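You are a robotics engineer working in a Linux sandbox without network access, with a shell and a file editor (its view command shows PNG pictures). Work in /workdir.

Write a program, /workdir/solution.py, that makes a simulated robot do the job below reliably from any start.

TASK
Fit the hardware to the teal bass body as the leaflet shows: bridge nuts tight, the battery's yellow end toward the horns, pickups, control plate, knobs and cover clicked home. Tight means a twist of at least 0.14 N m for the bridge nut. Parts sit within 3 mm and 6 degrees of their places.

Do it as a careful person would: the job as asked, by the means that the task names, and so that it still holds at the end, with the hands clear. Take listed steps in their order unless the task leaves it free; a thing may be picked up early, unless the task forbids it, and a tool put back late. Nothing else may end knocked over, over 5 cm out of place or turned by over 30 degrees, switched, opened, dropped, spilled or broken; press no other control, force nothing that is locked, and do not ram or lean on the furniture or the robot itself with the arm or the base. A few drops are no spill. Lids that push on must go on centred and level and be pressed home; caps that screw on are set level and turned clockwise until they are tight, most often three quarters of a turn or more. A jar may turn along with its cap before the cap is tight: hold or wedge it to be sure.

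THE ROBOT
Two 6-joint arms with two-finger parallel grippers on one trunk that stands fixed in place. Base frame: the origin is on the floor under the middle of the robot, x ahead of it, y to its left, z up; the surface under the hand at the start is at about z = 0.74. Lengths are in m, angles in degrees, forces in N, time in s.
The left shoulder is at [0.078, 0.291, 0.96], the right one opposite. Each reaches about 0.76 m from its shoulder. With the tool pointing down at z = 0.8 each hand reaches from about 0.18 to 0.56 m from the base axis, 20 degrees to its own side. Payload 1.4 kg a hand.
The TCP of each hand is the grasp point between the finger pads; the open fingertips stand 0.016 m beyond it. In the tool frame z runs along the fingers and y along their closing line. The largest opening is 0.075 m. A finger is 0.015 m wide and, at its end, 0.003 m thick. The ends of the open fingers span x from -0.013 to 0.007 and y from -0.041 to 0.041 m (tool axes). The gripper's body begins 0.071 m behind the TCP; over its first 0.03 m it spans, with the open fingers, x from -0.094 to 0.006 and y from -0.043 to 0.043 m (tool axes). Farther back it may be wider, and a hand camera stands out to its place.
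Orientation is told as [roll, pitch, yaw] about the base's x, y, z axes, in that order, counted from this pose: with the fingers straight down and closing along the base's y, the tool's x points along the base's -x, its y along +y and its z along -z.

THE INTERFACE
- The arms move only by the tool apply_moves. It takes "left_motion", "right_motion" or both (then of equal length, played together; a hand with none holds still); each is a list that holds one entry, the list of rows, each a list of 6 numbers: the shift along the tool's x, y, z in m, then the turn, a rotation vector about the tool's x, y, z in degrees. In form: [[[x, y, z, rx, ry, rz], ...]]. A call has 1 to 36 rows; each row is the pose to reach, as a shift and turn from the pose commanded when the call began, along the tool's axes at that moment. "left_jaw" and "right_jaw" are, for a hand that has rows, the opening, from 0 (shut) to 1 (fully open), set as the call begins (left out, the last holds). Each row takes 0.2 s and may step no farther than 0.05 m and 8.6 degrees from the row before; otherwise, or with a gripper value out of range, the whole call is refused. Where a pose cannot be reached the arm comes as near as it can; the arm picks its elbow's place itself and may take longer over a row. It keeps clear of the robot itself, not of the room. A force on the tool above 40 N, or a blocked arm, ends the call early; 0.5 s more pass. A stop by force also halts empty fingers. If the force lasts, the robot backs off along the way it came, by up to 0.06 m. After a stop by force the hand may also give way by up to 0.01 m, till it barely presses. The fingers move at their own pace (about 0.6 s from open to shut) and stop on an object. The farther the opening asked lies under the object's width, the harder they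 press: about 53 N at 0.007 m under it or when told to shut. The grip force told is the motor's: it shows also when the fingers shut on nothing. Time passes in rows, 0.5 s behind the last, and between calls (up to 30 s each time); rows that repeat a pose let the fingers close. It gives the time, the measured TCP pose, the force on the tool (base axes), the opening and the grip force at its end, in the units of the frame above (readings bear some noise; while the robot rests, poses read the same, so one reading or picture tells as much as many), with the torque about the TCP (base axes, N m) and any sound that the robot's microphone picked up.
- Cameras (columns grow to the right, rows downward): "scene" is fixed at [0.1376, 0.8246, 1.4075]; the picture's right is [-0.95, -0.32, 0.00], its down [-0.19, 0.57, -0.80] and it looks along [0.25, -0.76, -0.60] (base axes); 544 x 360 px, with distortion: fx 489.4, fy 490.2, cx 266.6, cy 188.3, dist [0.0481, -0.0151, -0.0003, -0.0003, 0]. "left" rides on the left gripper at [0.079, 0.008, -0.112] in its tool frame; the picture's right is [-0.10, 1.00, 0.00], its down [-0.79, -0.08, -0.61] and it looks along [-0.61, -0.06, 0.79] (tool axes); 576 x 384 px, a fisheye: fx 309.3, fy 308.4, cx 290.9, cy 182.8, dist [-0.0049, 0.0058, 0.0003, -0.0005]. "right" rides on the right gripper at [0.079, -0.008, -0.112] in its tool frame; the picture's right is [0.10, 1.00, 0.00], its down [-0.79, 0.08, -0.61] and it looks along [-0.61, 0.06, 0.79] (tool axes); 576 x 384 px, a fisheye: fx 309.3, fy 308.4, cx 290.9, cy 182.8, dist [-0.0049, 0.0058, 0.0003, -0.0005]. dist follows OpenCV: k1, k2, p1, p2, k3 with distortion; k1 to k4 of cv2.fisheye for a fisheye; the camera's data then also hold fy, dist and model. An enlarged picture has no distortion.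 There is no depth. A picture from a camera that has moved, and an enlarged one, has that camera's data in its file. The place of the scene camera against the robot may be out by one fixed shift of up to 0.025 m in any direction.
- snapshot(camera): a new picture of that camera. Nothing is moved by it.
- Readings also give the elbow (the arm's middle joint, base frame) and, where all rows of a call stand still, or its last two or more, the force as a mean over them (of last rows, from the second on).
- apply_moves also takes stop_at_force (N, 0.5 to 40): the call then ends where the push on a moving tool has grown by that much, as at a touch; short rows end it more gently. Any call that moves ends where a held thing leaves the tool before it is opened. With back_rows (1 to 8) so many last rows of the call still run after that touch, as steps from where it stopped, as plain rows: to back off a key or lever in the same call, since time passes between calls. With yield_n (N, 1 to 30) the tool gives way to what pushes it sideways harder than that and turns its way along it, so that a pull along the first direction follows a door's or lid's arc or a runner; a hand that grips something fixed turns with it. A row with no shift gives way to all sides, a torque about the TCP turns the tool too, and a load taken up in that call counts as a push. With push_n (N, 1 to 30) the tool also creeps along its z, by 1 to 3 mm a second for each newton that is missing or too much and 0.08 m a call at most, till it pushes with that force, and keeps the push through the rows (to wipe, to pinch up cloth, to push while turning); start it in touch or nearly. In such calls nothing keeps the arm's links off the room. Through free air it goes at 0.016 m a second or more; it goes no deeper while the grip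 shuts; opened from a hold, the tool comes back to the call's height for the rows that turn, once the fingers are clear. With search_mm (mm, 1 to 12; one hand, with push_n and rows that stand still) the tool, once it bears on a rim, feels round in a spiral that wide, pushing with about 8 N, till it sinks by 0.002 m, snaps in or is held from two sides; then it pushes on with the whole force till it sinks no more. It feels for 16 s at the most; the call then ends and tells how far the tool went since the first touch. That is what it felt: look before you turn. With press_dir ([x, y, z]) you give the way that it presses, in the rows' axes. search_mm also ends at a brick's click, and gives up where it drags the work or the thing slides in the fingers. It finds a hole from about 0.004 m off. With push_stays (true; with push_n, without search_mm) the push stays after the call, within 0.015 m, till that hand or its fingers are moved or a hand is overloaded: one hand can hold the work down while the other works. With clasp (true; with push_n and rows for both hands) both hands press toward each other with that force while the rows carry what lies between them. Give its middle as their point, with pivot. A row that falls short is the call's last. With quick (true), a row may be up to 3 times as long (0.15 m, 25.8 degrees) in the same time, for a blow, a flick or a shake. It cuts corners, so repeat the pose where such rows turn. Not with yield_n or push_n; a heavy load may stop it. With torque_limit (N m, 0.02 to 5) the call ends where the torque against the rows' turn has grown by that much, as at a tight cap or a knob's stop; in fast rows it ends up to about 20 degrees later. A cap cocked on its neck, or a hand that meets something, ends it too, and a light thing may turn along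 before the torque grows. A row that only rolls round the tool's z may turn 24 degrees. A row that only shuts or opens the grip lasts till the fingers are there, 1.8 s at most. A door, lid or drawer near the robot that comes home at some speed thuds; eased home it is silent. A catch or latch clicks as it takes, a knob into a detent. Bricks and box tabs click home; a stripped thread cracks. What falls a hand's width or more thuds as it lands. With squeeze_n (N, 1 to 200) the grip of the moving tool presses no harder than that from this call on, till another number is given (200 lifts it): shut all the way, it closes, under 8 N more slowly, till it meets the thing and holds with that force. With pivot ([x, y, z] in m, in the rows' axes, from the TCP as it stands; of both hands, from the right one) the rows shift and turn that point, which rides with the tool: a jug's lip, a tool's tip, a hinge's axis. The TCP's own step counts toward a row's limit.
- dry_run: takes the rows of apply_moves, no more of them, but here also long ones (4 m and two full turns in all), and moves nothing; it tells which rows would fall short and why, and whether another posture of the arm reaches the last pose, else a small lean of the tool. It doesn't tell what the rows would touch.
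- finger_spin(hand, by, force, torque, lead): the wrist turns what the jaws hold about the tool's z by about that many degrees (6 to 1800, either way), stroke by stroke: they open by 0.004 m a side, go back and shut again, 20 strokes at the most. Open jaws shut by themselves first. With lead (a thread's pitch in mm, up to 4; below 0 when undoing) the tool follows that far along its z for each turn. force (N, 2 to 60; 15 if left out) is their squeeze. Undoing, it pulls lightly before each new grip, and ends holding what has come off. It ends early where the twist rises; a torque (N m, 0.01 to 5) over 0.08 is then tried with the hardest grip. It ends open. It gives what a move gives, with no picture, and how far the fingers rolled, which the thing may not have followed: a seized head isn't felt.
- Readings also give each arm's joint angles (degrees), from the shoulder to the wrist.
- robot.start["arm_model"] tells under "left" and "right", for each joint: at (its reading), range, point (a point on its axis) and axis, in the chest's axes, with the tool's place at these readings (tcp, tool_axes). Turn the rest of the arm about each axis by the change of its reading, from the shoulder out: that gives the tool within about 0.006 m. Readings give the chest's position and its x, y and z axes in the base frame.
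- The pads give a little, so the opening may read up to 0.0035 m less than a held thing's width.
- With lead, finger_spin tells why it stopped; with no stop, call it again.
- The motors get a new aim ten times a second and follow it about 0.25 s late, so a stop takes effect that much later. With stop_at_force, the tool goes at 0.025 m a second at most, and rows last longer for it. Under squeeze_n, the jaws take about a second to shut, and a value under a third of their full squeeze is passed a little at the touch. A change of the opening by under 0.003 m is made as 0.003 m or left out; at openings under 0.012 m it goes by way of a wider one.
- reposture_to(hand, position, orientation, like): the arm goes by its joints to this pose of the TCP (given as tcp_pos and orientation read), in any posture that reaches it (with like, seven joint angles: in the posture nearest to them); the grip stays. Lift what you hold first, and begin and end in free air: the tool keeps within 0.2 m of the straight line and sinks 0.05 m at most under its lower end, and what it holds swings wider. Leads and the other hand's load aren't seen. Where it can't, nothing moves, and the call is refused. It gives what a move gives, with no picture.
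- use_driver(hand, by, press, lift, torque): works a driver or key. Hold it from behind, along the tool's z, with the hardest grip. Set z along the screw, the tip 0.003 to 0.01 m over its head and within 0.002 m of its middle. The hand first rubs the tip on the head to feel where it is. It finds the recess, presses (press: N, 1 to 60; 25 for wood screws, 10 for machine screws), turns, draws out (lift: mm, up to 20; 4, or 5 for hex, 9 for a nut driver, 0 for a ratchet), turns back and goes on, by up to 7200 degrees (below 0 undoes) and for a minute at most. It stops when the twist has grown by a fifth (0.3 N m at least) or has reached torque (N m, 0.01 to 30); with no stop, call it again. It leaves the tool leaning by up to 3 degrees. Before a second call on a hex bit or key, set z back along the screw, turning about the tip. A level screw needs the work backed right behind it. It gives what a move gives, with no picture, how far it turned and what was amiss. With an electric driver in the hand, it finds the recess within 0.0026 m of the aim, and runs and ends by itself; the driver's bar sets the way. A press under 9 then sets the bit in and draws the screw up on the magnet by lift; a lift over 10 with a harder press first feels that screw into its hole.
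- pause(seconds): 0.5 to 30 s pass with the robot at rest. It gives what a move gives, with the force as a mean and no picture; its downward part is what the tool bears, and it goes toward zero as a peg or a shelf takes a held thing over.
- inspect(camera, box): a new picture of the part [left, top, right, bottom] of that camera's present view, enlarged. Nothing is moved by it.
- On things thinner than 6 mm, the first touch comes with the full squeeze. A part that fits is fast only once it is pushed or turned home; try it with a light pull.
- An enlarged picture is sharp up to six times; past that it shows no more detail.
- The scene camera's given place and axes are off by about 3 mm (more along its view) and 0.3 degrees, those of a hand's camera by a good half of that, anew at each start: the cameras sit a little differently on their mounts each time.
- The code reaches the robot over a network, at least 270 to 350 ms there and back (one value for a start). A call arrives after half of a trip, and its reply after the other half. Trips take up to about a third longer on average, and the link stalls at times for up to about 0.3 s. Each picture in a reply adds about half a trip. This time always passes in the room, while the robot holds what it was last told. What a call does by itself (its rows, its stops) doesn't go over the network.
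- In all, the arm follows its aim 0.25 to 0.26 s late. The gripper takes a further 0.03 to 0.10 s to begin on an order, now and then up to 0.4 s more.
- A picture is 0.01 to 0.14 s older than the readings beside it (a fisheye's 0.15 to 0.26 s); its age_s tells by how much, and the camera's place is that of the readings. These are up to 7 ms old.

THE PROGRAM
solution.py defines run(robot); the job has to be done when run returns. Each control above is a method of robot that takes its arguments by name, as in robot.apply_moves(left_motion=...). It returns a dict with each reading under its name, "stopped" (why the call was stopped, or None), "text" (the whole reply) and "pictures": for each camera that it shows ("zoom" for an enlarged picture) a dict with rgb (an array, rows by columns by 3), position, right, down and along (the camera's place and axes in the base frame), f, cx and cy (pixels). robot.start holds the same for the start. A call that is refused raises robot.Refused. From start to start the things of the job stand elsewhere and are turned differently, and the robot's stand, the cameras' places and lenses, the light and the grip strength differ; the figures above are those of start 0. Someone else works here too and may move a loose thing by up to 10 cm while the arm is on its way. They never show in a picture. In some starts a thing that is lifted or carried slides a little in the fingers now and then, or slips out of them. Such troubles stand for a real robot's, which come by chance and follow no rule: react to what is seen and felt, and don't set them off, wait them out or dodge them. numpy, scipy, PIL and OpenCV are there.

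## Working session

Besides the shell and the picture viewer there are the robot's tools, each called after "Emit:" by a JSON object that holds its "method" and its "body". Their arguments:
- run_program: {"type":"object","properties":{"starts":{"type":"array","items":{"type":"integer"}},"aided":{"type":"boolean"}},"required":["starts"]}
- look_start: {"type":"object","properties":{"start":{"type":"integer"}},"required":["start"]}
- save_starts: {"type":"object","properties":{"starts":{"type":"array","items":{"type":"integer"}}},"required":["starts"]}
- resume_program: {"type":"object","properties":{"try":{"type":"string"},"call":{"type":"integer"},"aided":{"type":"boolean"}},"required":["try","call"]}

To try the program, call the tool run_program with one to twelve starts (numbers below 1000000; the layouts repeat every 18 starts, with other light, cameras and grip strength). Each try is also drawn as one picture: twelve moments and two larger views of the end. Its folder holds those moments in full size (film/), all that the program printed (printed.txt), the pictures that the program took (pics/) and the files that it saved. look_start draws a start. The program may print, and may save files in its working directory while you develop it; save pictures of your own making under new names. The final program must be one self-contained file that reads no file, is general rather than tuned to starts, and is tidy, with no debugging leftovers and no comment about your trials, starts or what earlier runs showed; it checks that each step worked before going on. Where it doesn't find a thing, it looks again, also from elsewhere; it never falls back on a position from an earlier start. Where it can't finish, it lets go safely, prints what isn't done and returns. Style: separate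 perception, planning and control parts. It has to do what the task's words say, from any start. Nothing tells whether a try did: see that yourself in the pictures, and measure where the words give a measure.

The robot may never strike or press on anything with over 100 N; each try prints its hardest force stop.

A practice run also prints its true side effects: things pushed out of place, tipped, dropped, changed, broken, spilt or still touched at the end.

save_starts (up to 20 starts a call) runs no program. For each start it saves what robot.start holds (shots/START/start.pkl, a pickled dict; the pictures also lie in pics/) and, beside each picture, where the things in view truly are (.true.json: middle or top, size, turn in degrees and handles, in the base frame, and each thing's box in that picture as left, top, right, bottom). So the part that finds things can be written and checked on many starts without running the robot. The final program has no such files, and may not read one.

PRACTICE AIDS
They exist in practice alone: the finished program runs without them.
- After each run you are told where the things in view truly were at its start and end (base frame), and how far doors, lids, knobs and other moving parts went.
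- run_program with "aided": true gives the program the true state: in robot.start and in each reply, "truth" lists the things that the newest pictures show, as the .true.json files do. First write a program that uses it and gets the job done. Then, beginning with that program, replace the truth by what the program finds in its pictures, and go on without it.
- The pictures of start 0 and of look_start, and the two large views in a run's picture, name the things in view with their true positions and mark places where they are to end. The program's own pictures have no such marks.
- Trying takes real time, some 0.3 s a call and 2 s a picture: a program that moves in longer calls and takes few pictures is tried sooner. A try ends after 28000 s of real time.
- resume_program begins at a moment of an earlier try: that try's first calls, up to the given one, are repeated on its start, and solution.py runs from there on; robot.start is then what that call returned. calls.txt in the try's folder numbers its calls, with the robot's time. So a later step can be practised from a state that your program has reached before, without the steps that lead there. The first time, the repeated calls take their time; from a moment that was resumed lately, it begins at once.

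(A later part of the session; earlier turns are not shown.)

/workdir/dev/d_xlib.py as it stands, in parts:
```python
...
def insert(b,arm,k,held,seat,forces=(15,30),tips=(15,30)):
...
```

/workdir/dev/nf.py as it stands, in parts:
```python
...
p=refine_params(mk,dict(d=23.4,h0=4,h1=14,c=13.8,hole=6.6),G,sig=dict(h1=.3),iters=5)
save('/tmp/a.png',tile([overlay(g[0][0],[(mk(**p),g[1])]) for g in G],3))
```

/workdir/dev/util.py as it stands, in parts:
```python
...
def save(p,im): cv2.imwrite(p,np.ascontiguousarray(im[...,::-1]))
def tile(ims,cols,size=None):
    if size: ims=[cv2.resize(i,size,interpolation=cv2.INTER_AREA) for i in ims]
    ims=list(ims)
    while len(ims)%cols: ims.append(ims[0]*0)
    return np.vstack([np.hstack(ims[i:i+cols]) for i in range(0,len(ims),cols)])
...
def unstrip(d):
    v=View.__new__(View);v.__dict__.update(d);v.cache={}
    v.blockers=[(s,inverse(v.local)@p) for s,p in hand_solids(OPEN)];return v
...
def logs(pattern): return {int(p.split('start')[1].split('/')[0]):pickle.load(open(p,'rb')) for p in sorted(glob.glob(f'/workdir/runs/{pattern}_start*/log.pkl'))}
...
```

```bash
cd /workdir && cat src/70_control.py src/76_bench.py dev/d_base.py dev/d_survey.py dev/util.py dev/build.py
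```

```text
# ======================================================================================
# Control: one arm with its hand and camera
# ======================================================================================

class Link:
    """The robot, its latest readings and the snaps that it has heard."""

    def __init__(self, robot):
        self.robot, self.readings, self.snaps = robot, robot.start, 0

    def call(self, control, **arguments):
        try:
            reply = getattr(self.robot, control)(**arguments)
        except self.robot.Refused as refusal:
            raise Trouble(f"{control} was refused: {refusal}") from None
        if "left_tcp_pos" in reply:
            self.readings = reply
        self.snaps += any(line.startswith("heard") and ("snap" in line or "click" in line)
                          for line in reply["text"].splitlines())
        return reply


class Arm:
    """Moves are given as true poses or angles. The soft joints trail their command by a lead."""

    PLAY = np.array([0.18, 0.42, 0.12, 0.2, 0.28, 0.18])

    def __init__(self, link, hand):
        self.link, self.hand = link, hand
        self.kinematics = Kinematics(link.robot.start, hand)
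        self.mount, self.white = np.eye(4), np.ones(3)
        self.lead = np.zeros(6)
        self.load = self.lens = None
        self.first = link.robot.start["pictures"][hand]
        self.set_mount(np.eye(4))

    def reading(self, name):
        return np.array(self.link.readings[f"{self.hand}_{name}"], float)

    @property
    def read(self):
        pose = shift(self.reading("tcp_pos"))
        pose[:3, :3] = Rotation.from_euler("xyz", self.reading("orientation"), True).as_matrix()
        return pose @ DOWN

    @property
    def joints(self):
        q, told = self.kinematics.ideal.solve(self.read), np.delete(self.reading("joint angles"), 2)
        return q if np.abs(q - told).max() < 1 else told

    @property
    def angles(self):
        q = self.joints
        return q + self.kinematics.error(q)

    @property
    def tool(self):
        return self.kinematics.forward(self.angles)

    @property
    def opening(self):
        return float(self.reading("width"))

    def set_mount(self, mount):
        """Take over how the camera truly sits, against the place that is told for it."""
        start, self.link.readings = self.link.readings, self.link.robot.start
        self.mount = mount
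        self.lens = self.view(self.first)
        self.lens.pose = self.lens.local
        self.link.readings = start

    def view(self, picture):
        view = View(picture)
        view.hand, view.read, view.white = self.hand, self.read, self.white
        view.local = self.mount @ inverse(view.read) @ view.pose
        view.pose = self.tool @ view.local
        view.blockers = [(shape, inverse(view.local) @ pose)
                         for shape, pose in hand_solids(self.opening)]
        return view

    def snapshot(self):
        return self.view(self.link.call("snapshot", camera=self.hand)["pictures"][self.hand])

    def enlarge(self, points, border=0.0):
        """An enlarged picture of these points and so much around them."""
        tool = self.tool
        local = apply(inverse(tool), points)
        pixels = self.lens.project(local)
        low, high, size = pixels.min(0), pixels.max(0), self.lens.size
        half = 0.55 * (high - low).max() + border * self.lens.scale(local.mean(0))
        half = int(np.clip(half, size[0] / 12, size[1] / 2 - 2))
        x, y = np.clip((low + high) / 2, half, size - half - 1).astype(int).tolist()
        reply = self.link.call("inspect", camera=self.hand,
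                               box=[x - half, y - half, x + half, y + half])
        return self.view(reply["pictures"]["zoom"])

    def send(self, rows, opening=None, **options):
        if opening is not None:
            options[f"{self.hand}_jaw"] = float(np.clip(opening / OPEN, 0, 1))
        motion = [np.round(rows, 6).tolist()]
        return self.link.call("apply_moves", **{f"{self.hand}_motion": motion}, **options)

    def rest(self, rows=1, opening=None, **options):
        return self.send(np.zeros((rows, 6)), opening, **options)

    def commands(self, way):
        """Joint commands for a sequence of true angles, each leading by the joints' friction."""
        reads = np.vstack([self.joints, self.kinematics.reading(np.asarray(way))])
        if not np.isfinite(reads).all():
            raise Trouble("a pose is out of reach")
        leads = [np.clip(self.lead, -self.PLAY, self.PLAY)]
        for step in np.diff(reads, axis=0):
            edge = np.sign(step) * self.PLAY
            leads.append(edge + (leads[-1] - edge) * np.exp(-np.abs(step) / 0.2))
        return np.vstack([reads[0] + self.lead, (reads + leads)[1:]])

    def follow(self, way, stride=0.04, sweep=7.5, settle=2, bearing=False, **options):
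        """Pass through a close sequence of true angles, in rows of at most that size.

        Unless the tool is bearing on something, what it falls short is put down to the arm's sag.
        """
        commands, forward = self.commands(way), self.kinematics.ideal.forward
        poses = forward(commands)
        cost = [max(d / stride, a / sweep, 1e-9) for d, a in map(gap, poses, poses[1:])]
        run = np.r_[0, np.cumsum(cost)]
        marks = np.linspace(0, run[-1], 1 + int(np.ceil(run[-1])))[1:]
        origin, poses = poses[0], list(forward(np.stack(
            [np.interp(marks, run, column) for column in commands.T], -1)))
        while True:
            count = next((k for k, pose in enumerate(poses)
                          if k >= 36 - settle or gap(origin, pose)[1] > 150), len(poses))
            rows = [twist(inverse(origin) @ pose) for pose in poses[:count]]
            origin, poses = poses[count - 1], poses[count:]
            reply = self.send(rows + rows[-1:] * (0 if poses else settle), **options)
            if reply["stopped"] or not poses:
                break
        self.lead = (commands[-1] - self.joints) * (not reply["stopped"])
        if not bearing:
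            self.lead = np.clip(self.lead, -self.PLAY, self.PLAY)
        return reply

    def glide(self, *targets, stride=0.015, **options):
        """Move the tool straight from one of these poses to the next."""
        poses = []
        for start, target in zip((self.tool,) + targets, targets):
            move = twist(inverse(start) @ target)
            count = 2 + int(max(np.linalg.norm(move[:3]) / 0.01, np.linalg.norm(move[3:]) / 3))
            poses += [start @ untwist(share * move) for share in np.linspace(0, 1, count)[1:]]
        return self.follow(self.kinematics.solve(np.array(poses)), stride, **options)

    def settle_at(self, target, within=0.0007, tries=5):
        """Correct the pose until the readings tell that the tool is there."""
        for count in range(tries):
            tool = self.tool
            miss = (target - tool)[:3, 3] * [1, 1, 0.5]
            if np.linalg.norm(miss) < within and gap(tool, target)[1] < 0.8:
                break
            share = 1.0 if count == 0 else 0.8
            self.glide(tool @ untwist(share * twist(inverse(tool) @ target)))

    def go(self, terrain, goal, opening=None, margin=0.012):
        """Travel to these true angles, clear of the terrain."""
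        if opening is not None and abs(opening - self.opening) > 0.004:
            self.rest(2, opening)
        way = plan_route(terrain, self.kinematics, self.angles, goal, self.opening, self.load,
                         margin)
        reply = self.follow(np.vstack([between(a, b) for a, b in zip(way, way[1:])]))
        if reply["stopped"]:
            raise Trouble(f"the {self.hand} arm was stopped: {reply['stopped']}")


# ======================================================================================
# Control: looking over the workplace
# ======================================================================================

PARKED = np.array([-50.0, -10, 115, 75, 90, 0])


class Bench:
    """What is known of the workplace, and the moves that find it out."""

    def __init__(self, robot):
        self.link = Link(robot)
        self.arms = {hand: Arm(self.link, hand) for hand in HANDS}
        self.rng = np.random.default_rng(0)
        self.body = self.mat = self.bare = None
        self.loose, self.fitted = [], []

    def settle(self, body, mat):
        self.mat = level(mat, MAT_TOP)
        self.body = level(body, BODY_TOP)
        self.bare = Terrain.around(self.mat, self.body)

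    def terrain(self, without=None):
        return self.bare.plus([(part.kind.shape, part.pose) for part in self.loose + self.fitted
                               if part is not without])

    def use(self, hand, margin=0.012):
        """That arm, with the other one out of its way."""
        for other in self.arms.values():
            if other.hand != hand and np.abs(other.angles - PARKED).max() > 12:
                other.go(self.terrain(), PARKED, margin=margin)
        return self.arms[hand]

    def find_body(self):
        """A first place for the body: from the first pictures, or else by looking around."""
        for arm in self.arms.values():
            fit = sight_body([arm.view(arm.first)], None, 0, 0)
            if fit:
                return fit.pose
        high = Terrain(np.full(Terrain.GRID.shape, TABLE_TOP + 0.12, np.float32))
        self.bare = high.plus([(PLATFORM, np.eye(4))])
        for hand, reach, inward in product(HANDS, (0.25, 0.33), (45, 10)):
            arm = self.use(hand)
            out = turn(Z, -arm.kinematics.side * inward)
            tool = shift(arm.kinematics.base + 0.03 * Z) @ out @ shift(reach, 0, 0) @ DOWN
            arm.go(self.bare, arm.kinematics.solve(tool), OPEN)
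            fit = sight_body([arm.snapshot()], None, 0, 0)
            if fit:
                return fit.pose
        raise Trouble("the bass body is not to be seen")

    def measure_mount(self, arm):
        views = []
        for opening in (0.025, OPEN):
            arm.rest(4, opening)
            view = arm.enlarge(apply(arm.tool, [(0, y, 0) for y in (-0.04, 0.04)]))
            view.pose, view.blockers = view.local, []
            views.append((view, arm.opening))
        arm.set_mount(fit_mount(views) @ arm.mount)

    def sight_from_afar(self, arm, postures):
        """Look at the body from a posture that is unlike the earlier ones."""
        margin = 0.03 if len(postures) > 1 else 0.05
        targets = apply(self.body, BODY.point[::20])
        q, shown, _ = sight_options(self.bare, arm.kinematics, arm.lens, targets, (0.2, 0.34),
                                    margin, self.rng)
        if not len(q):
            raise Trouble("the body is out of the arm's sight")
        unlike = np.min([np.linalg.norm((q - p) * [0.3, 1, 1, 1, 1, 0.5], axis=1)
                         for p in postures], 0) if postures else 100 - 30 * travel(arm.angles, q)
        arm.go(self.bare, q[np.argmax(unlike * np.minimum(shown.mean(1), 0.75) ** 3)], OPEN, margin)
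        if not postures:
            self.measure_mount(arm)
        postures.append(arm.angles)
        view = arm.snapshot()
        return view, sight_body([view], self.body, *((15, 4) if len(postures) < 3 else (4, 1)))

    def calibrate(self, looks=7):
        """Measure both arms' errors against the body, and find the mat."""
        kinematics = {hand: arm.kinematics for hand, arm in self.arms.items()}
        sightings, views = [], []
        for hand in HANDS:
            arm, postures = self.use(hand, 0.04), []
            for _ in range(looks):
                view, fit = self.sight_from_afar(arm, postures)
                if fit:
                    tool = arm.tool
                    sightings.append(Sighting(hand, arm.joints,
                                              inverse(tool) @ fit.pose, fit.information))
                    views.append((view, inverse(fit.pose) @ view.pose))
                    body, misses = calibrate(kinematics, sightings, self.body)
                    self.settle(body, guess_mat(body))
        for view, against_body in views:
            view.pose = self.body @ against_body
        views = [view for view, _ in views]
        for hand, arm in self.arms.items():
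            own = [view for view in views if view.hand == hand]
            arm.white = mat_colour(own, self.body)
            for view in own:
                view.balance(arm.white)
        self.settle(self.body, fit_mat(views, self.body).pose)

    def floor(self):
        """Points of the mat and the table where a part can lie within an arm's reach."""
        places = np.stack(np.mgrid[-0.21:0.36:0.02, -0.52:0.521:0.02, 0:1], -1).reshape(-1, 3)
        points = apply(self.mat, places)
        points[:, 2] = self.bare.height(points) + 0.008
        reach = [np.linalg.norm((points - arm.kinematics.base)[:, :2], axis=1)
                 for arm in self.arms.values()]
        return points[(self.bare.height(points, 0.006) < MAT_TOP + 0.003)
                      & (np.min(reach, 0) < 0.68)]

    def survey(self, points):
        """Views that show these points from near and from above, as far as that can be."""
        terrain, unseen = self.terrain(), np.ones(len(points), bool)
        high = Terrain(np.maximum(terrain.heights, BODY_TOP))
        for hand in sorted(HANDS, key=lambda hand: -travel(self.arms[hand].angles, PARKED)):
            side = self.arms[hand].kinematics.side
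            for _ in range(8):
                todo = np.flatnonzero(unseen & (side * points[:, 1] > -0.03))
                if len(todo) < 3:
                    break
                arm = self.arms[hand]
                q, shown, ray = sight_options(terrain, arm.kinematics, arm.lens, points[todo],
                                              (0.22, 0.32), 0.05, self.rng)
                shown &= (np.linalg.norm(ray, axis=2) < 0.4) & (angle(ray, Z) < 50)
                if not len(q) or shown.sum(1).max() < 3:
                    break
                best = np.argmax(shown.sum(1) * (1 - 0.1 * travel(arm.angles, q)))
                self.use(hand).go(high, q[best], OPEN, 0.004)
                unseen[todo[shown[best]]] = False
                yield arm.snapshot()
import pickle,time,sys,os,glob,json
np.set_printoptions(suppress=True,precision=2,linewidth=190)
KINDS={k.name:k for k in LEAFLET_ORDER}
TRUE_NAMES={'bass bridge':BRIDGE,'string saddle':SADDLE,'bass battery':BATTERY,'wide pickup':WIDE_PICKUP,'slim pickup':SLIM_PICKUP,'bridge nut':NUT,'control plate':PLATE,'dome knob':KNOB,'battery cover':COVER}
def mm6(p): return twist(p)*[1e3,1e3,1e3,1,1,1]
class Dev:
    """robot wrapper that counts calls"""
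    def __init__(s,robot,start=None,n=0): s._r=robot;s.start=start or robot.start;s.Refused=robot.Refused;s.n=n;s.truth=None
    def __getattr__(s,name):
        def f(**k):
            s.n+=1;r=getattr(s._r,name)(**k)
            if r.get('truth'): s.truth=r['truth']
            return r
        return f
def skey(r): return '%.1f_%s'%(r['time'],'_'.join('%d'%round(1e4*x) for x in list(r['left_tcp_pos'])+list(r['right_tcp_pos'])))
class P(pickle.Pickler):
    def persistent_id(s,o):
        if isinstance(o,Kind): return ('kind',o.name)
        if isinstance(o,Dev): return ('robot',)
        if isinstance(o,Terrain): return ('none',)
        if isinstance(o,Shape):
            for n,x in dict(globals(),**{'F%d'%i:f for i,f in FINGERS.items()}).items():
                if x is o: return ('shape',n)
        if isinstance(o,type) and o.__name__ in globals() and globals()[o.__name__] is o: return ('shape',o.__name__)
class U(pickle.Unpickler):
    def persistent_load(s,p):
        if p[0]=='kind': return KINDS[p[1]]
        if p[0]=='robot': return s.robot
        if p[0]=='shape': return dict(globals(),**{'F%d'%i:f for i,f in FINGERS.items()})[p[1]]
def checkpoint(b,label,extra=None):
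    r=b.link.robot;b.link.call('pause',seconds=.5)
    with open('/workdir/dev/states/%s.pkl'%skey(b.link.readings),'wb') as f:
        pickle.dump((r.start,r.n),f);P(f).dump((b,extra))
    print('CHECKPOINT',label,'call',r.n,'t',b.link.readings['time'])
def restore(robot):
    key=np.array(skey(robot.start).split('_'),float)
    if key[0]<1: return None,None
    fs=sorted(glob.glob('/workdir/dev/states/*.pkl'),key=os.path.getmtime)[::-1]
    d=[np.abs(np.array(os.path.basename(f)[:-4].split('_'),float)-key).sum() for f in fs];p=fs[int(np.argmin(d))];print('restore',skey(robot.start),p,min(d))
    with open(p,'rb') as f:
        start,n=pickle.load(f);u=U(f);u.robot=Dev(robot,start,n);b,extra=u.load()
    b.link.readings=robot.start;b.settle(b.body,b.mat);return b,extra
def layout_truth(start):
    best=None
    for s in range(18):
        d={}
        for c in ['scene','left','right']:
            for t in json.load(open(f'/workdir/shots/{s}/pics/000_{c}.true.json'))['things']: d[(t['name'],tuple(t['centre']))]=t
        tr=start['truth'];tr=tr['things'] if isinstance(tr,dict) else tr
        n=sum((t['name'],tuple(t['centre'])) in d for t in tr)
        if best is None or n>best[0]: best=(n,list(d.values()))
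    return best[1]
def truth_parts(b,things):
    t=[t for t in things if t['name']=='bass body'][0]
    fix=b.body@shift(-.0016,-.0029,-.0095)@inverse(shift(*t['centre'][:2],.7825)@turn(Z,t['yaw']));out=[]
    for t in things:
        if t['name'] in TRUE_NAMES:
            k=TRUE_NAMES[t['name']];out.append(Part(k,fix@shift(t['centre'])@turn(Z,t['yaw'])@turn(X,t['tilt'])@shift(-k.middle)))
    return out
def pic(name,v,items,blockers=()):
    im=(255*(v.rgb/255)**.8).astype(np.uint8).copy();cols=[(255,0,255),(0,255,0),(255,60,0),(0,160,255)]
    for k,(shape,pose) in enumerate(items):
        Q=apply(pose,shape.edges(apply(inverse(pose),v.eye)).points);Q=Q[v.shows(Q,0,blockers)]
        for p in v.project(Q): cv2.circle(im,(int(p[0]*16),int(p[1]*16)),14,cols[k%4],-1,cv2.LINE_AA,4)
    pic.n=getattr(pic,'n',0)+1
    pickle.dump(({k:x for k,x in vars(v).items() if k not in('cache','blockers')},[p for _,p in v.blockers],[p for _,p in items]),open('v_%03d_%s.pkl'%(pic.n,name),'wb'))
    cv2.putText(im,name,(3,20),0,.7,(255,255,0),2);cv2.imwrite('o_%03d_%s.png'%(pic.n,name),im[...,::-1])
def brief(r):
    t=r['text'];keep=[l for l in t.split('\n') if not any(l.startswith(x) for x in('left','right','chest','time','truth'))]
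    return ' / '.join(keep)[:300]
def run(robot):
    b=Bench(Dev(robot));t0=time.time()
    body=level(b.find_body(),BODY_TOP);b.settle(body,guess_mat(body));b.calibrate()
    def strip(v): return {k:x for k,x in vars(v).items() if k not in('cache','blockers')}
    log=dict(body=b.body,mat=b.mat,survey=[],close=[])
    truth={}
    def note():
        tr=b.link.robot.truth or []
        for t in (tr['things'] if isinstance(tr,dict) else tr): truth[(t['name'],tuple(np.round(t['centre'],2)))]=t
    for v in b.survey(b.floor()): log['survey'].append(strip(v));note()
    checkpoint(b,'surveyed')
    things=list(truth.values());log['truth']=things;T=b.bare;hi=Terrain(np.maximum(T.heights,.79))
    parts=truth_parts(b,things);ts=[t for t in things if t['name'] in TRUE_NAMES]
    for p,t in sorted(zip(parts,ts),key=lambda x:x[0].centre[1]):
        c=p.centre;arm=b.arms['left' if c[1]>0 else 'right'];S=max(t['size'])
        tg=c+np.array([(i,j,.004) for i in(-1,0,1) for j in(-1,0,1)])*[S/3,S/3,1]
        q,shown,ray=sight_options(T,arm.kinematics,arm.lens,tg,(.19,.25),.035,b.rng);vs=[]
        for n in range(2):
            if not len(q): print('noview',t['name']);break
            sc=shown.mean(1)*5-.3*travel(arm.angles,q)-abs(angle(ray[:,4],Z)-28)/30
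            if n: sc=sc+np.minimum(angle(ray[:,4],first),50)/25
            k=np.argmax(sc);first=ray[k,4]
            try: b.use(arm.hand).go(hi,q[k],OPEN,.004)
            except Trouble as e: print(e);continue
            vs.append(strip(arm.enlarge(c[None],S/2+.02)))
        log['close'].append((vs,t,c))
    print(len(log['survey']),len(parts),'t',time.time()-t0,time.process_time())
    pickle.dump(log,open('log.pkl','wb'))
import pickle,json,cv2,numpy as np,time
from lib import *
np.set_printoptions(suppress=True,precision=2,linewidth=170)
def save(p,im): cv2.imwrite(p,np.ascontiguousarray(im[...,::-1]))
def tile(ims,cols,size=None):
    if size: ims=[cv2.resize(i,size,interpolation=cv2.INTER_AREA) for i in ims]
    ims=list(ims)
    while len(ims)%cols: ims.append(ims[0]*0)
    return np.vstack([np.hstack(ims[i:i+cols]) for i in range(0,len(ims),cols)])
def overlay(v,items,scale=1,gamma=.8,text=None,crop=None,blockers=()):
    im=cv2.resize((255*(v.rgb/255)**gamma).astype(np.uint8),None,fx=scale,fy=scale,interpolation=cv2.INTER_CUBIC)
    cols=[(255,0,255),(0,255,0),(255,60,0),(0,160,255)]
    for k,(shape,pose) in enumerate(items):
        P=apply(pose,shape.edges(apply(inverse(pose),v.eye)).points);P=P[v.shows(P,0,blockers)]
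        for p in (v.project(P)+.5)*scale-.5: cv2.circle(im,(int(p[0]*16),int(p[1]*16)),10,cols[k%4],-1,cv2.LINE_AA,4)
    if text: cv2.putText(im,text,(3,18),0,.6,(255,255,0),2)
    return im
def rectify(v,F,xr,yr,res):
    xs=np.arange(xr[0],xr[1],res);ys=np.arange(yr[1],yr[0],-res)
    X_,Y_=np.meshgrid(xs,ys);P=apply(F,np.stack([X_,Y_,0*X_],-1))
    return cv2.remap(v.rgb,v.project(P).astype(np.float32),None,cv2.INTER_LINEAR)
def grid(im,xr,yr,res,step=0.02):
    im=im.copy()
    for x in np.arange(np.ceil(xr[0]/step)*step,xr[1],step):
        u=int(round((x-xr[0])/res));cv2.line(im,(u,0),(u,im.shape[0]),(255,0,255),1);cv2.putText(im,'%d'%round(x*1000),(u+2,12),0,.4,(255,255,0))
    for y in np.arange(np.ceil(yr[0]/step)*step,yr[1],step):
        u=int(round((yr[1]-y)/res));cv2.line(im,(0,u),(im.shape[1],u),(255,0,255),1);cv2.putText(im,'%d'%round(y*1000),(2,u-2),0,.4,(255,255,0))
    return im
def start_of(s): return pickle.load(open(f'/workdir/shots/{s%18}/start.pkl','rb'))
def truth_of(s):
    d={}
    for c in ['scene','left','right']:
        for t in json.load(open(f'/workdir/shots/{s%18}/pics/000_{c}.true.json'))['things']: d[(t['name'],tuple(t['centre']))]=t
    return list(d.values())
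def read_pose(r,h):
    T=shift(r[h+'_tcp_pos']);T[:3,:3]=Rotation.from_euler('xyz',r[h+'_orientation'],degrees=True).as_matrix();return T@DOWN
def refine_params(make,p0,groups,sig=None,iters=3,span=.8,verbose=True):
    """groups: list of [views, pose, prior(6x6), blockers]; fits shape parameters (mm) and poses together"""
    from scipy.spatial import cKDTree
    names=list(p0);p=np.array([p0[k] for k in names],float);first=p.copy()
    sg=np.array([(sig or {}).get(k,2.) for k in names])
    for g in groups: g.append(g[1].copy()) if len(g)==4 else None
    for it in range(iters):
        shape=make(**dict(zip(names,p)));alts=[make(**dict(zip(names,p+.1*e))) for e in np.eye(len(p))]
        H=np.diag(sg**-2.);b=(first-p)/sg**2;sup=[]
        for g in groups:
            views,pose,prior,bl,guess=g
            f=fit_shape(shape,guess,views,prior,(span*1.5,span),blockers=bl,start=pose);g[1]=pose=f.pose;sup.append(f.support)
            Js=[];rs=[];ws=[]
            for v in views:
                m=match_edges(v,shape,pose,span*MM,pose[:3,3],bl)
                if not m: continue
                def dist(sh):
                    e=sh.edges(apply(inverse(pose),v.eye));P=apply(pose,e.points);uv=v.project(P);t=unit(v.project(P+1e-4*e.along@pose[:3,:3].T)-uv)
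                    n=t[:,::-1]*[1,-1];sc=v.scale(pose[:3,3])*sh.step*2
                    key=lambda uv,n:np.c_[uv,sc*(n[:,0]**2-n[:,1]**2),sc*2*n[:,0]*n[:,1]]
                    d,i=cKDTree(key(uv,n)).query(key(m.pixels,m.normal))
                    return ((uv[i]-m.pixels)*n[i]).sum(1)*np.sign((n[i]*m.normal).sum(1))
                D=np.array([dist(a) for a in alts]).T/.1;D[abs(D)>2*MM*v.scale(pose[:3,3])]=0
                o=m.strength*np.exp(-.5*(m.offset/(max(2.5*m.grain,.3*span*MM*v.scale(pose[:3,3]))))**2);k=o.argmax(1);i=np.arange(len(k))
                Js.append(np.c_[D,m.slope]);rs.append(m.offset[i,k]);ws.append(o[i,k]*m.weight/m.grain**2)
            if not Js: continue
            J=np.vstack(Js);r=np.concatenate(rs);w=np.concatenate(ws);A=(J*w[:,None]).T@J;c=J.T@(w*r);n=len(p)
            dm=np.r_[pose[:3,3]-guess[:3,3],np.radians(twist(pose@inverse(guess))[3:])]
            A[n:,n:]+=prior;c[n:]-=prior@dm;S=A[:n,n:]@np.linalg.inv(A[n:,n:])
            H+=A[:n,:n]-S@A[n:,:n];b+=c[:n]-S@c[n:]
        p+=np.linalg.solve(H,b)
    if verbose: print('support %.2f'%np.mean(sup),' '.join('%s=%.2f(%.2f)'%(k,v,s) for k,v,s in zip(names,p,np.sqrt(np.diag(np.linalg.inv(H))))))
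    return dict(zip(names,p))
def hand_view(pic,r,h,kin=None,mount=np.eye(4),opening=None):
    v=View(pic);A=read_pose(r,h);C=mount@inverse(A)@v.pose
    v.hand,v.read=h,A;v.local=C
    v.pose=(kin.true_pose(A) if kin else A)@C
    v.blockers=[(s,inverse(C)@p) for s,p in hand_solids(r[h+'_width'])]
    return v
def unstrip(d):
    v=View.__new__(View);v.__dict__.update(d);v.cache={}
    v.blockers=[(s,inverse(v.local)@p) for s,p in hand_solids(OPEN)];return v
import glob
def logs(pattern): return {int(p.split('start')[1].split('/')[0]):pickle.load(open(p,'rb')) for p in sorted(glob.glob(f'/workdir/runs/{pattern}_start*/log.pkl'))}
def loadv(path):
    d,bl,items=pickle.load(open(path,'rb'));v=View.__new__(View);v.__dict__.update(d);v.cache={}
    v.blockers=list(zip([FINGERS[1],FINGERS[-1],RAILS],bl));return v,items
import glob,sys
parts=sorted(glob.glob('/workdir/src/*.py'))
text=''.join(open(p).read() for p in parts).rstrip()+'\n'
open('/workdir/dev/lib.py','w').write(text)
if len(sys.argv)>1:
    extra='' if sys.argv[1]=='final' else '\n\n'+''.join(open(f'/workdir/dev/{a}').read() for a in sys.argv[1:])
    open('/workdir/solution.py','w').write(text+extra)
```

```bash
cd /workdir/dev && cat > /tmp/s1.py <<'E'
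import sys;sys.path.insert(0,'/workdir/dev')
from util import *
L=logs('029')
for s,l in L.items():
    vs=[unstrip(d) for d in l['survey']]
    print(s,len(vs),len(l['close']),[ (t['name'],np.round(t['centre'],3).tolist(),round(t['tilt'])) for t in l['truth']])
    save(f'/tmp/sv{s}.png',tile([v.rgb for v in vs],3))
E
python3 /tmp/s1.py
```

```text
2 12 15 [('bass body', [0.343, -0.024, 0.782], 0), ('bass bridge', [0.278, 0.248, 0.757], 0), ('string saddle', [0.268, 0.354, 0.762], 0), ('string saddle', [0.487, 0.278, 0.762], 0), ('string saddle', [0.471, 0.206, 0.762], 0), ('bass battery', [0.478, -0.28, 0.765], 0), ('wide pickup', [0.215, -0.303, 0.768], 0), ('slim pickup', [0.263, -0.37, 0.768], 0), ('bridge nut', [0.363, 0.38, 0.751], 90), ('control plate', [0.387, -0.272, 0.766], 78), ('dome knob', [0.539, -0.311, 0.761], 0), ('dome knob', [0.287, -0.471, 0.749], 87), ('dome knob', [0.47, -0.367, 0.761], 0), ('battery cover', [0.552, -0.424, 0.754], 28), ('album', [0.448, -0.505, 0.748], 0), ('tuner box', [0.333, -0.478, 0.749], 0), ('string saddle', [0.213, 0.311, 0.762], 0), ('bridge nut', [0.179, 0.356, 0.751], 57), ('plectrum tin', [0.228, -0.48, 0.748], 0)]
7 11 15 [('bass body', [0.343, -0.024, 0.782], 0), ('bass bridge', [0.389, 0.278, 0.757], 0), ('string saddle', [0.535, 0.273, 0.762], 0), ('string saddle', [0.224, 0.387, 0.748], 90), ('string saddle', [0.443, 0.245, 0.762], 0), ('bass battery', [0.495, -0.303, 0.765], 0), ('wide pickup', [0.263, -0.29, 0.768], 0), ('slim pickup', [0.291, -0.366, 0.762], 90), ('bridge nut', [0.444, 0.375, 0.751], 57), ('bridge nut', [0.492, 0.301, 0.759], 0), ('control plate', [0.36, -0.33, 0.77], 0), ('dome knob', [0.548, -0.281, 0.761], 0), ('dome knob', [0.561, -0.372, 0.761], 0), ('dome knob', [0.402, -0.4, 0.761], 0),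 ('battery cover', [0.502, -0.417, 0.758], 20), ('album', [0.448, -0.505, 0.748], 0), ('string saddle', [0.168, 0.158, 0.747], 90), ('tuner box', [0.333, -0.478, 0.749], 0), ('blue plug', [0.454, 0.397, 0.747], 90)]
```

View /tmp/sv2.png

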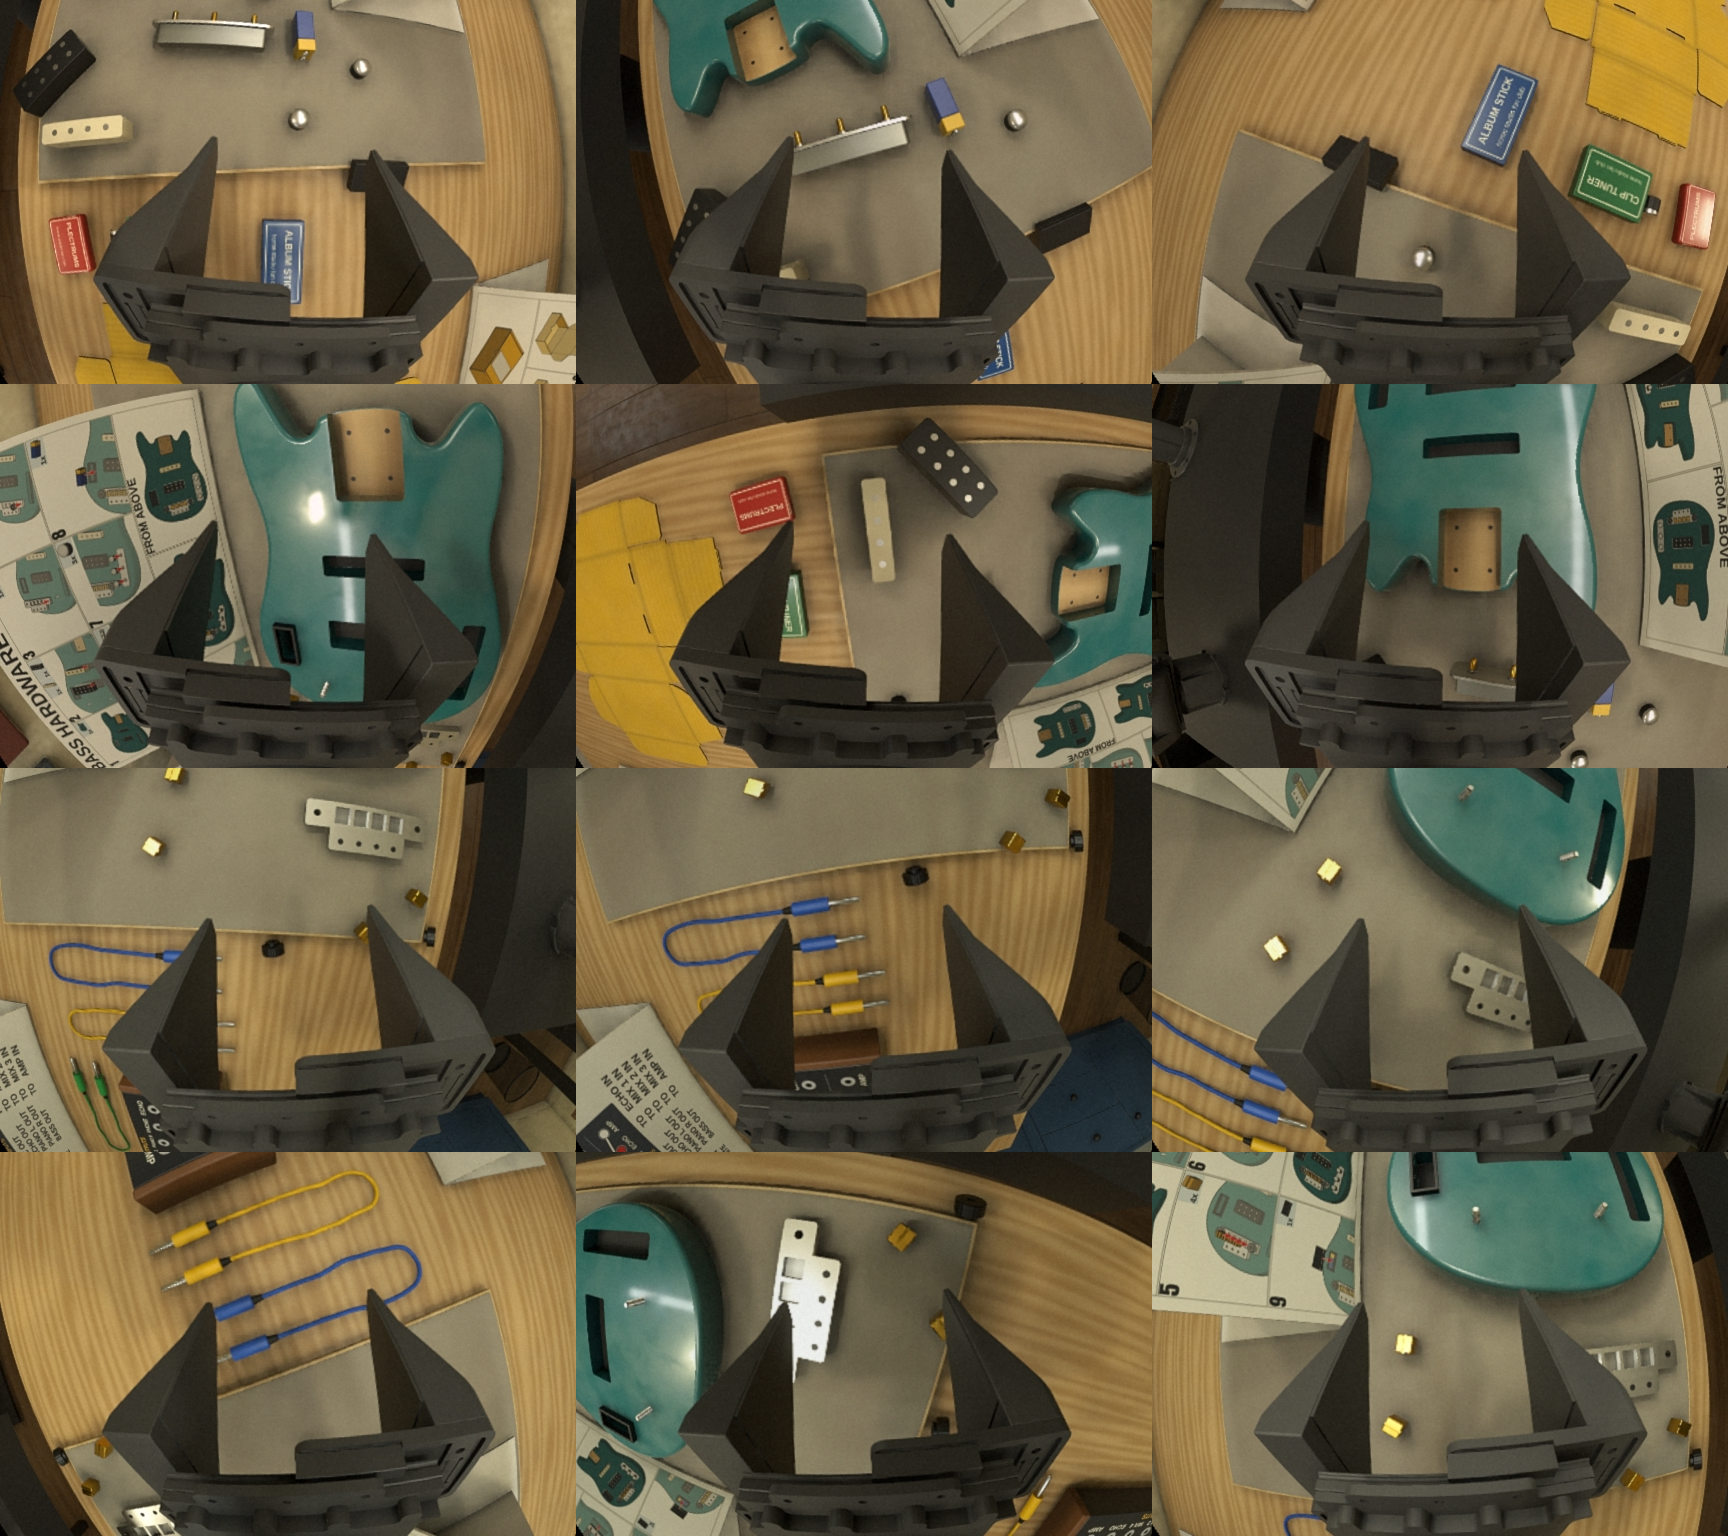

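```bash
cd /workdir/dev && cat > /tmp/s2.py <<'E'
import sys;sys.path.insert(0,'/workdir/dev')
from util import *
L=logs(sys.argv[1])
ims=[]
for s,l in L.items():
    for vs,t,c in l['close']:
        for d in vs:
            im=(255*(d['rgb']/255)**.8).astype(np.uint8);im=cv2.resize(im,(192,192),interpolation=cv2.INTER_AREA);cv2.putText(im,'%d %s %d'%(s,t['name'][-6:],t['tilt']),(2,12),0,.45,(255,255,0));ims.append(im)
save('/tmp/a.png',tile(ims,10))
E
python3 /tmp/s2.py 029
```

```text
(no output)
```

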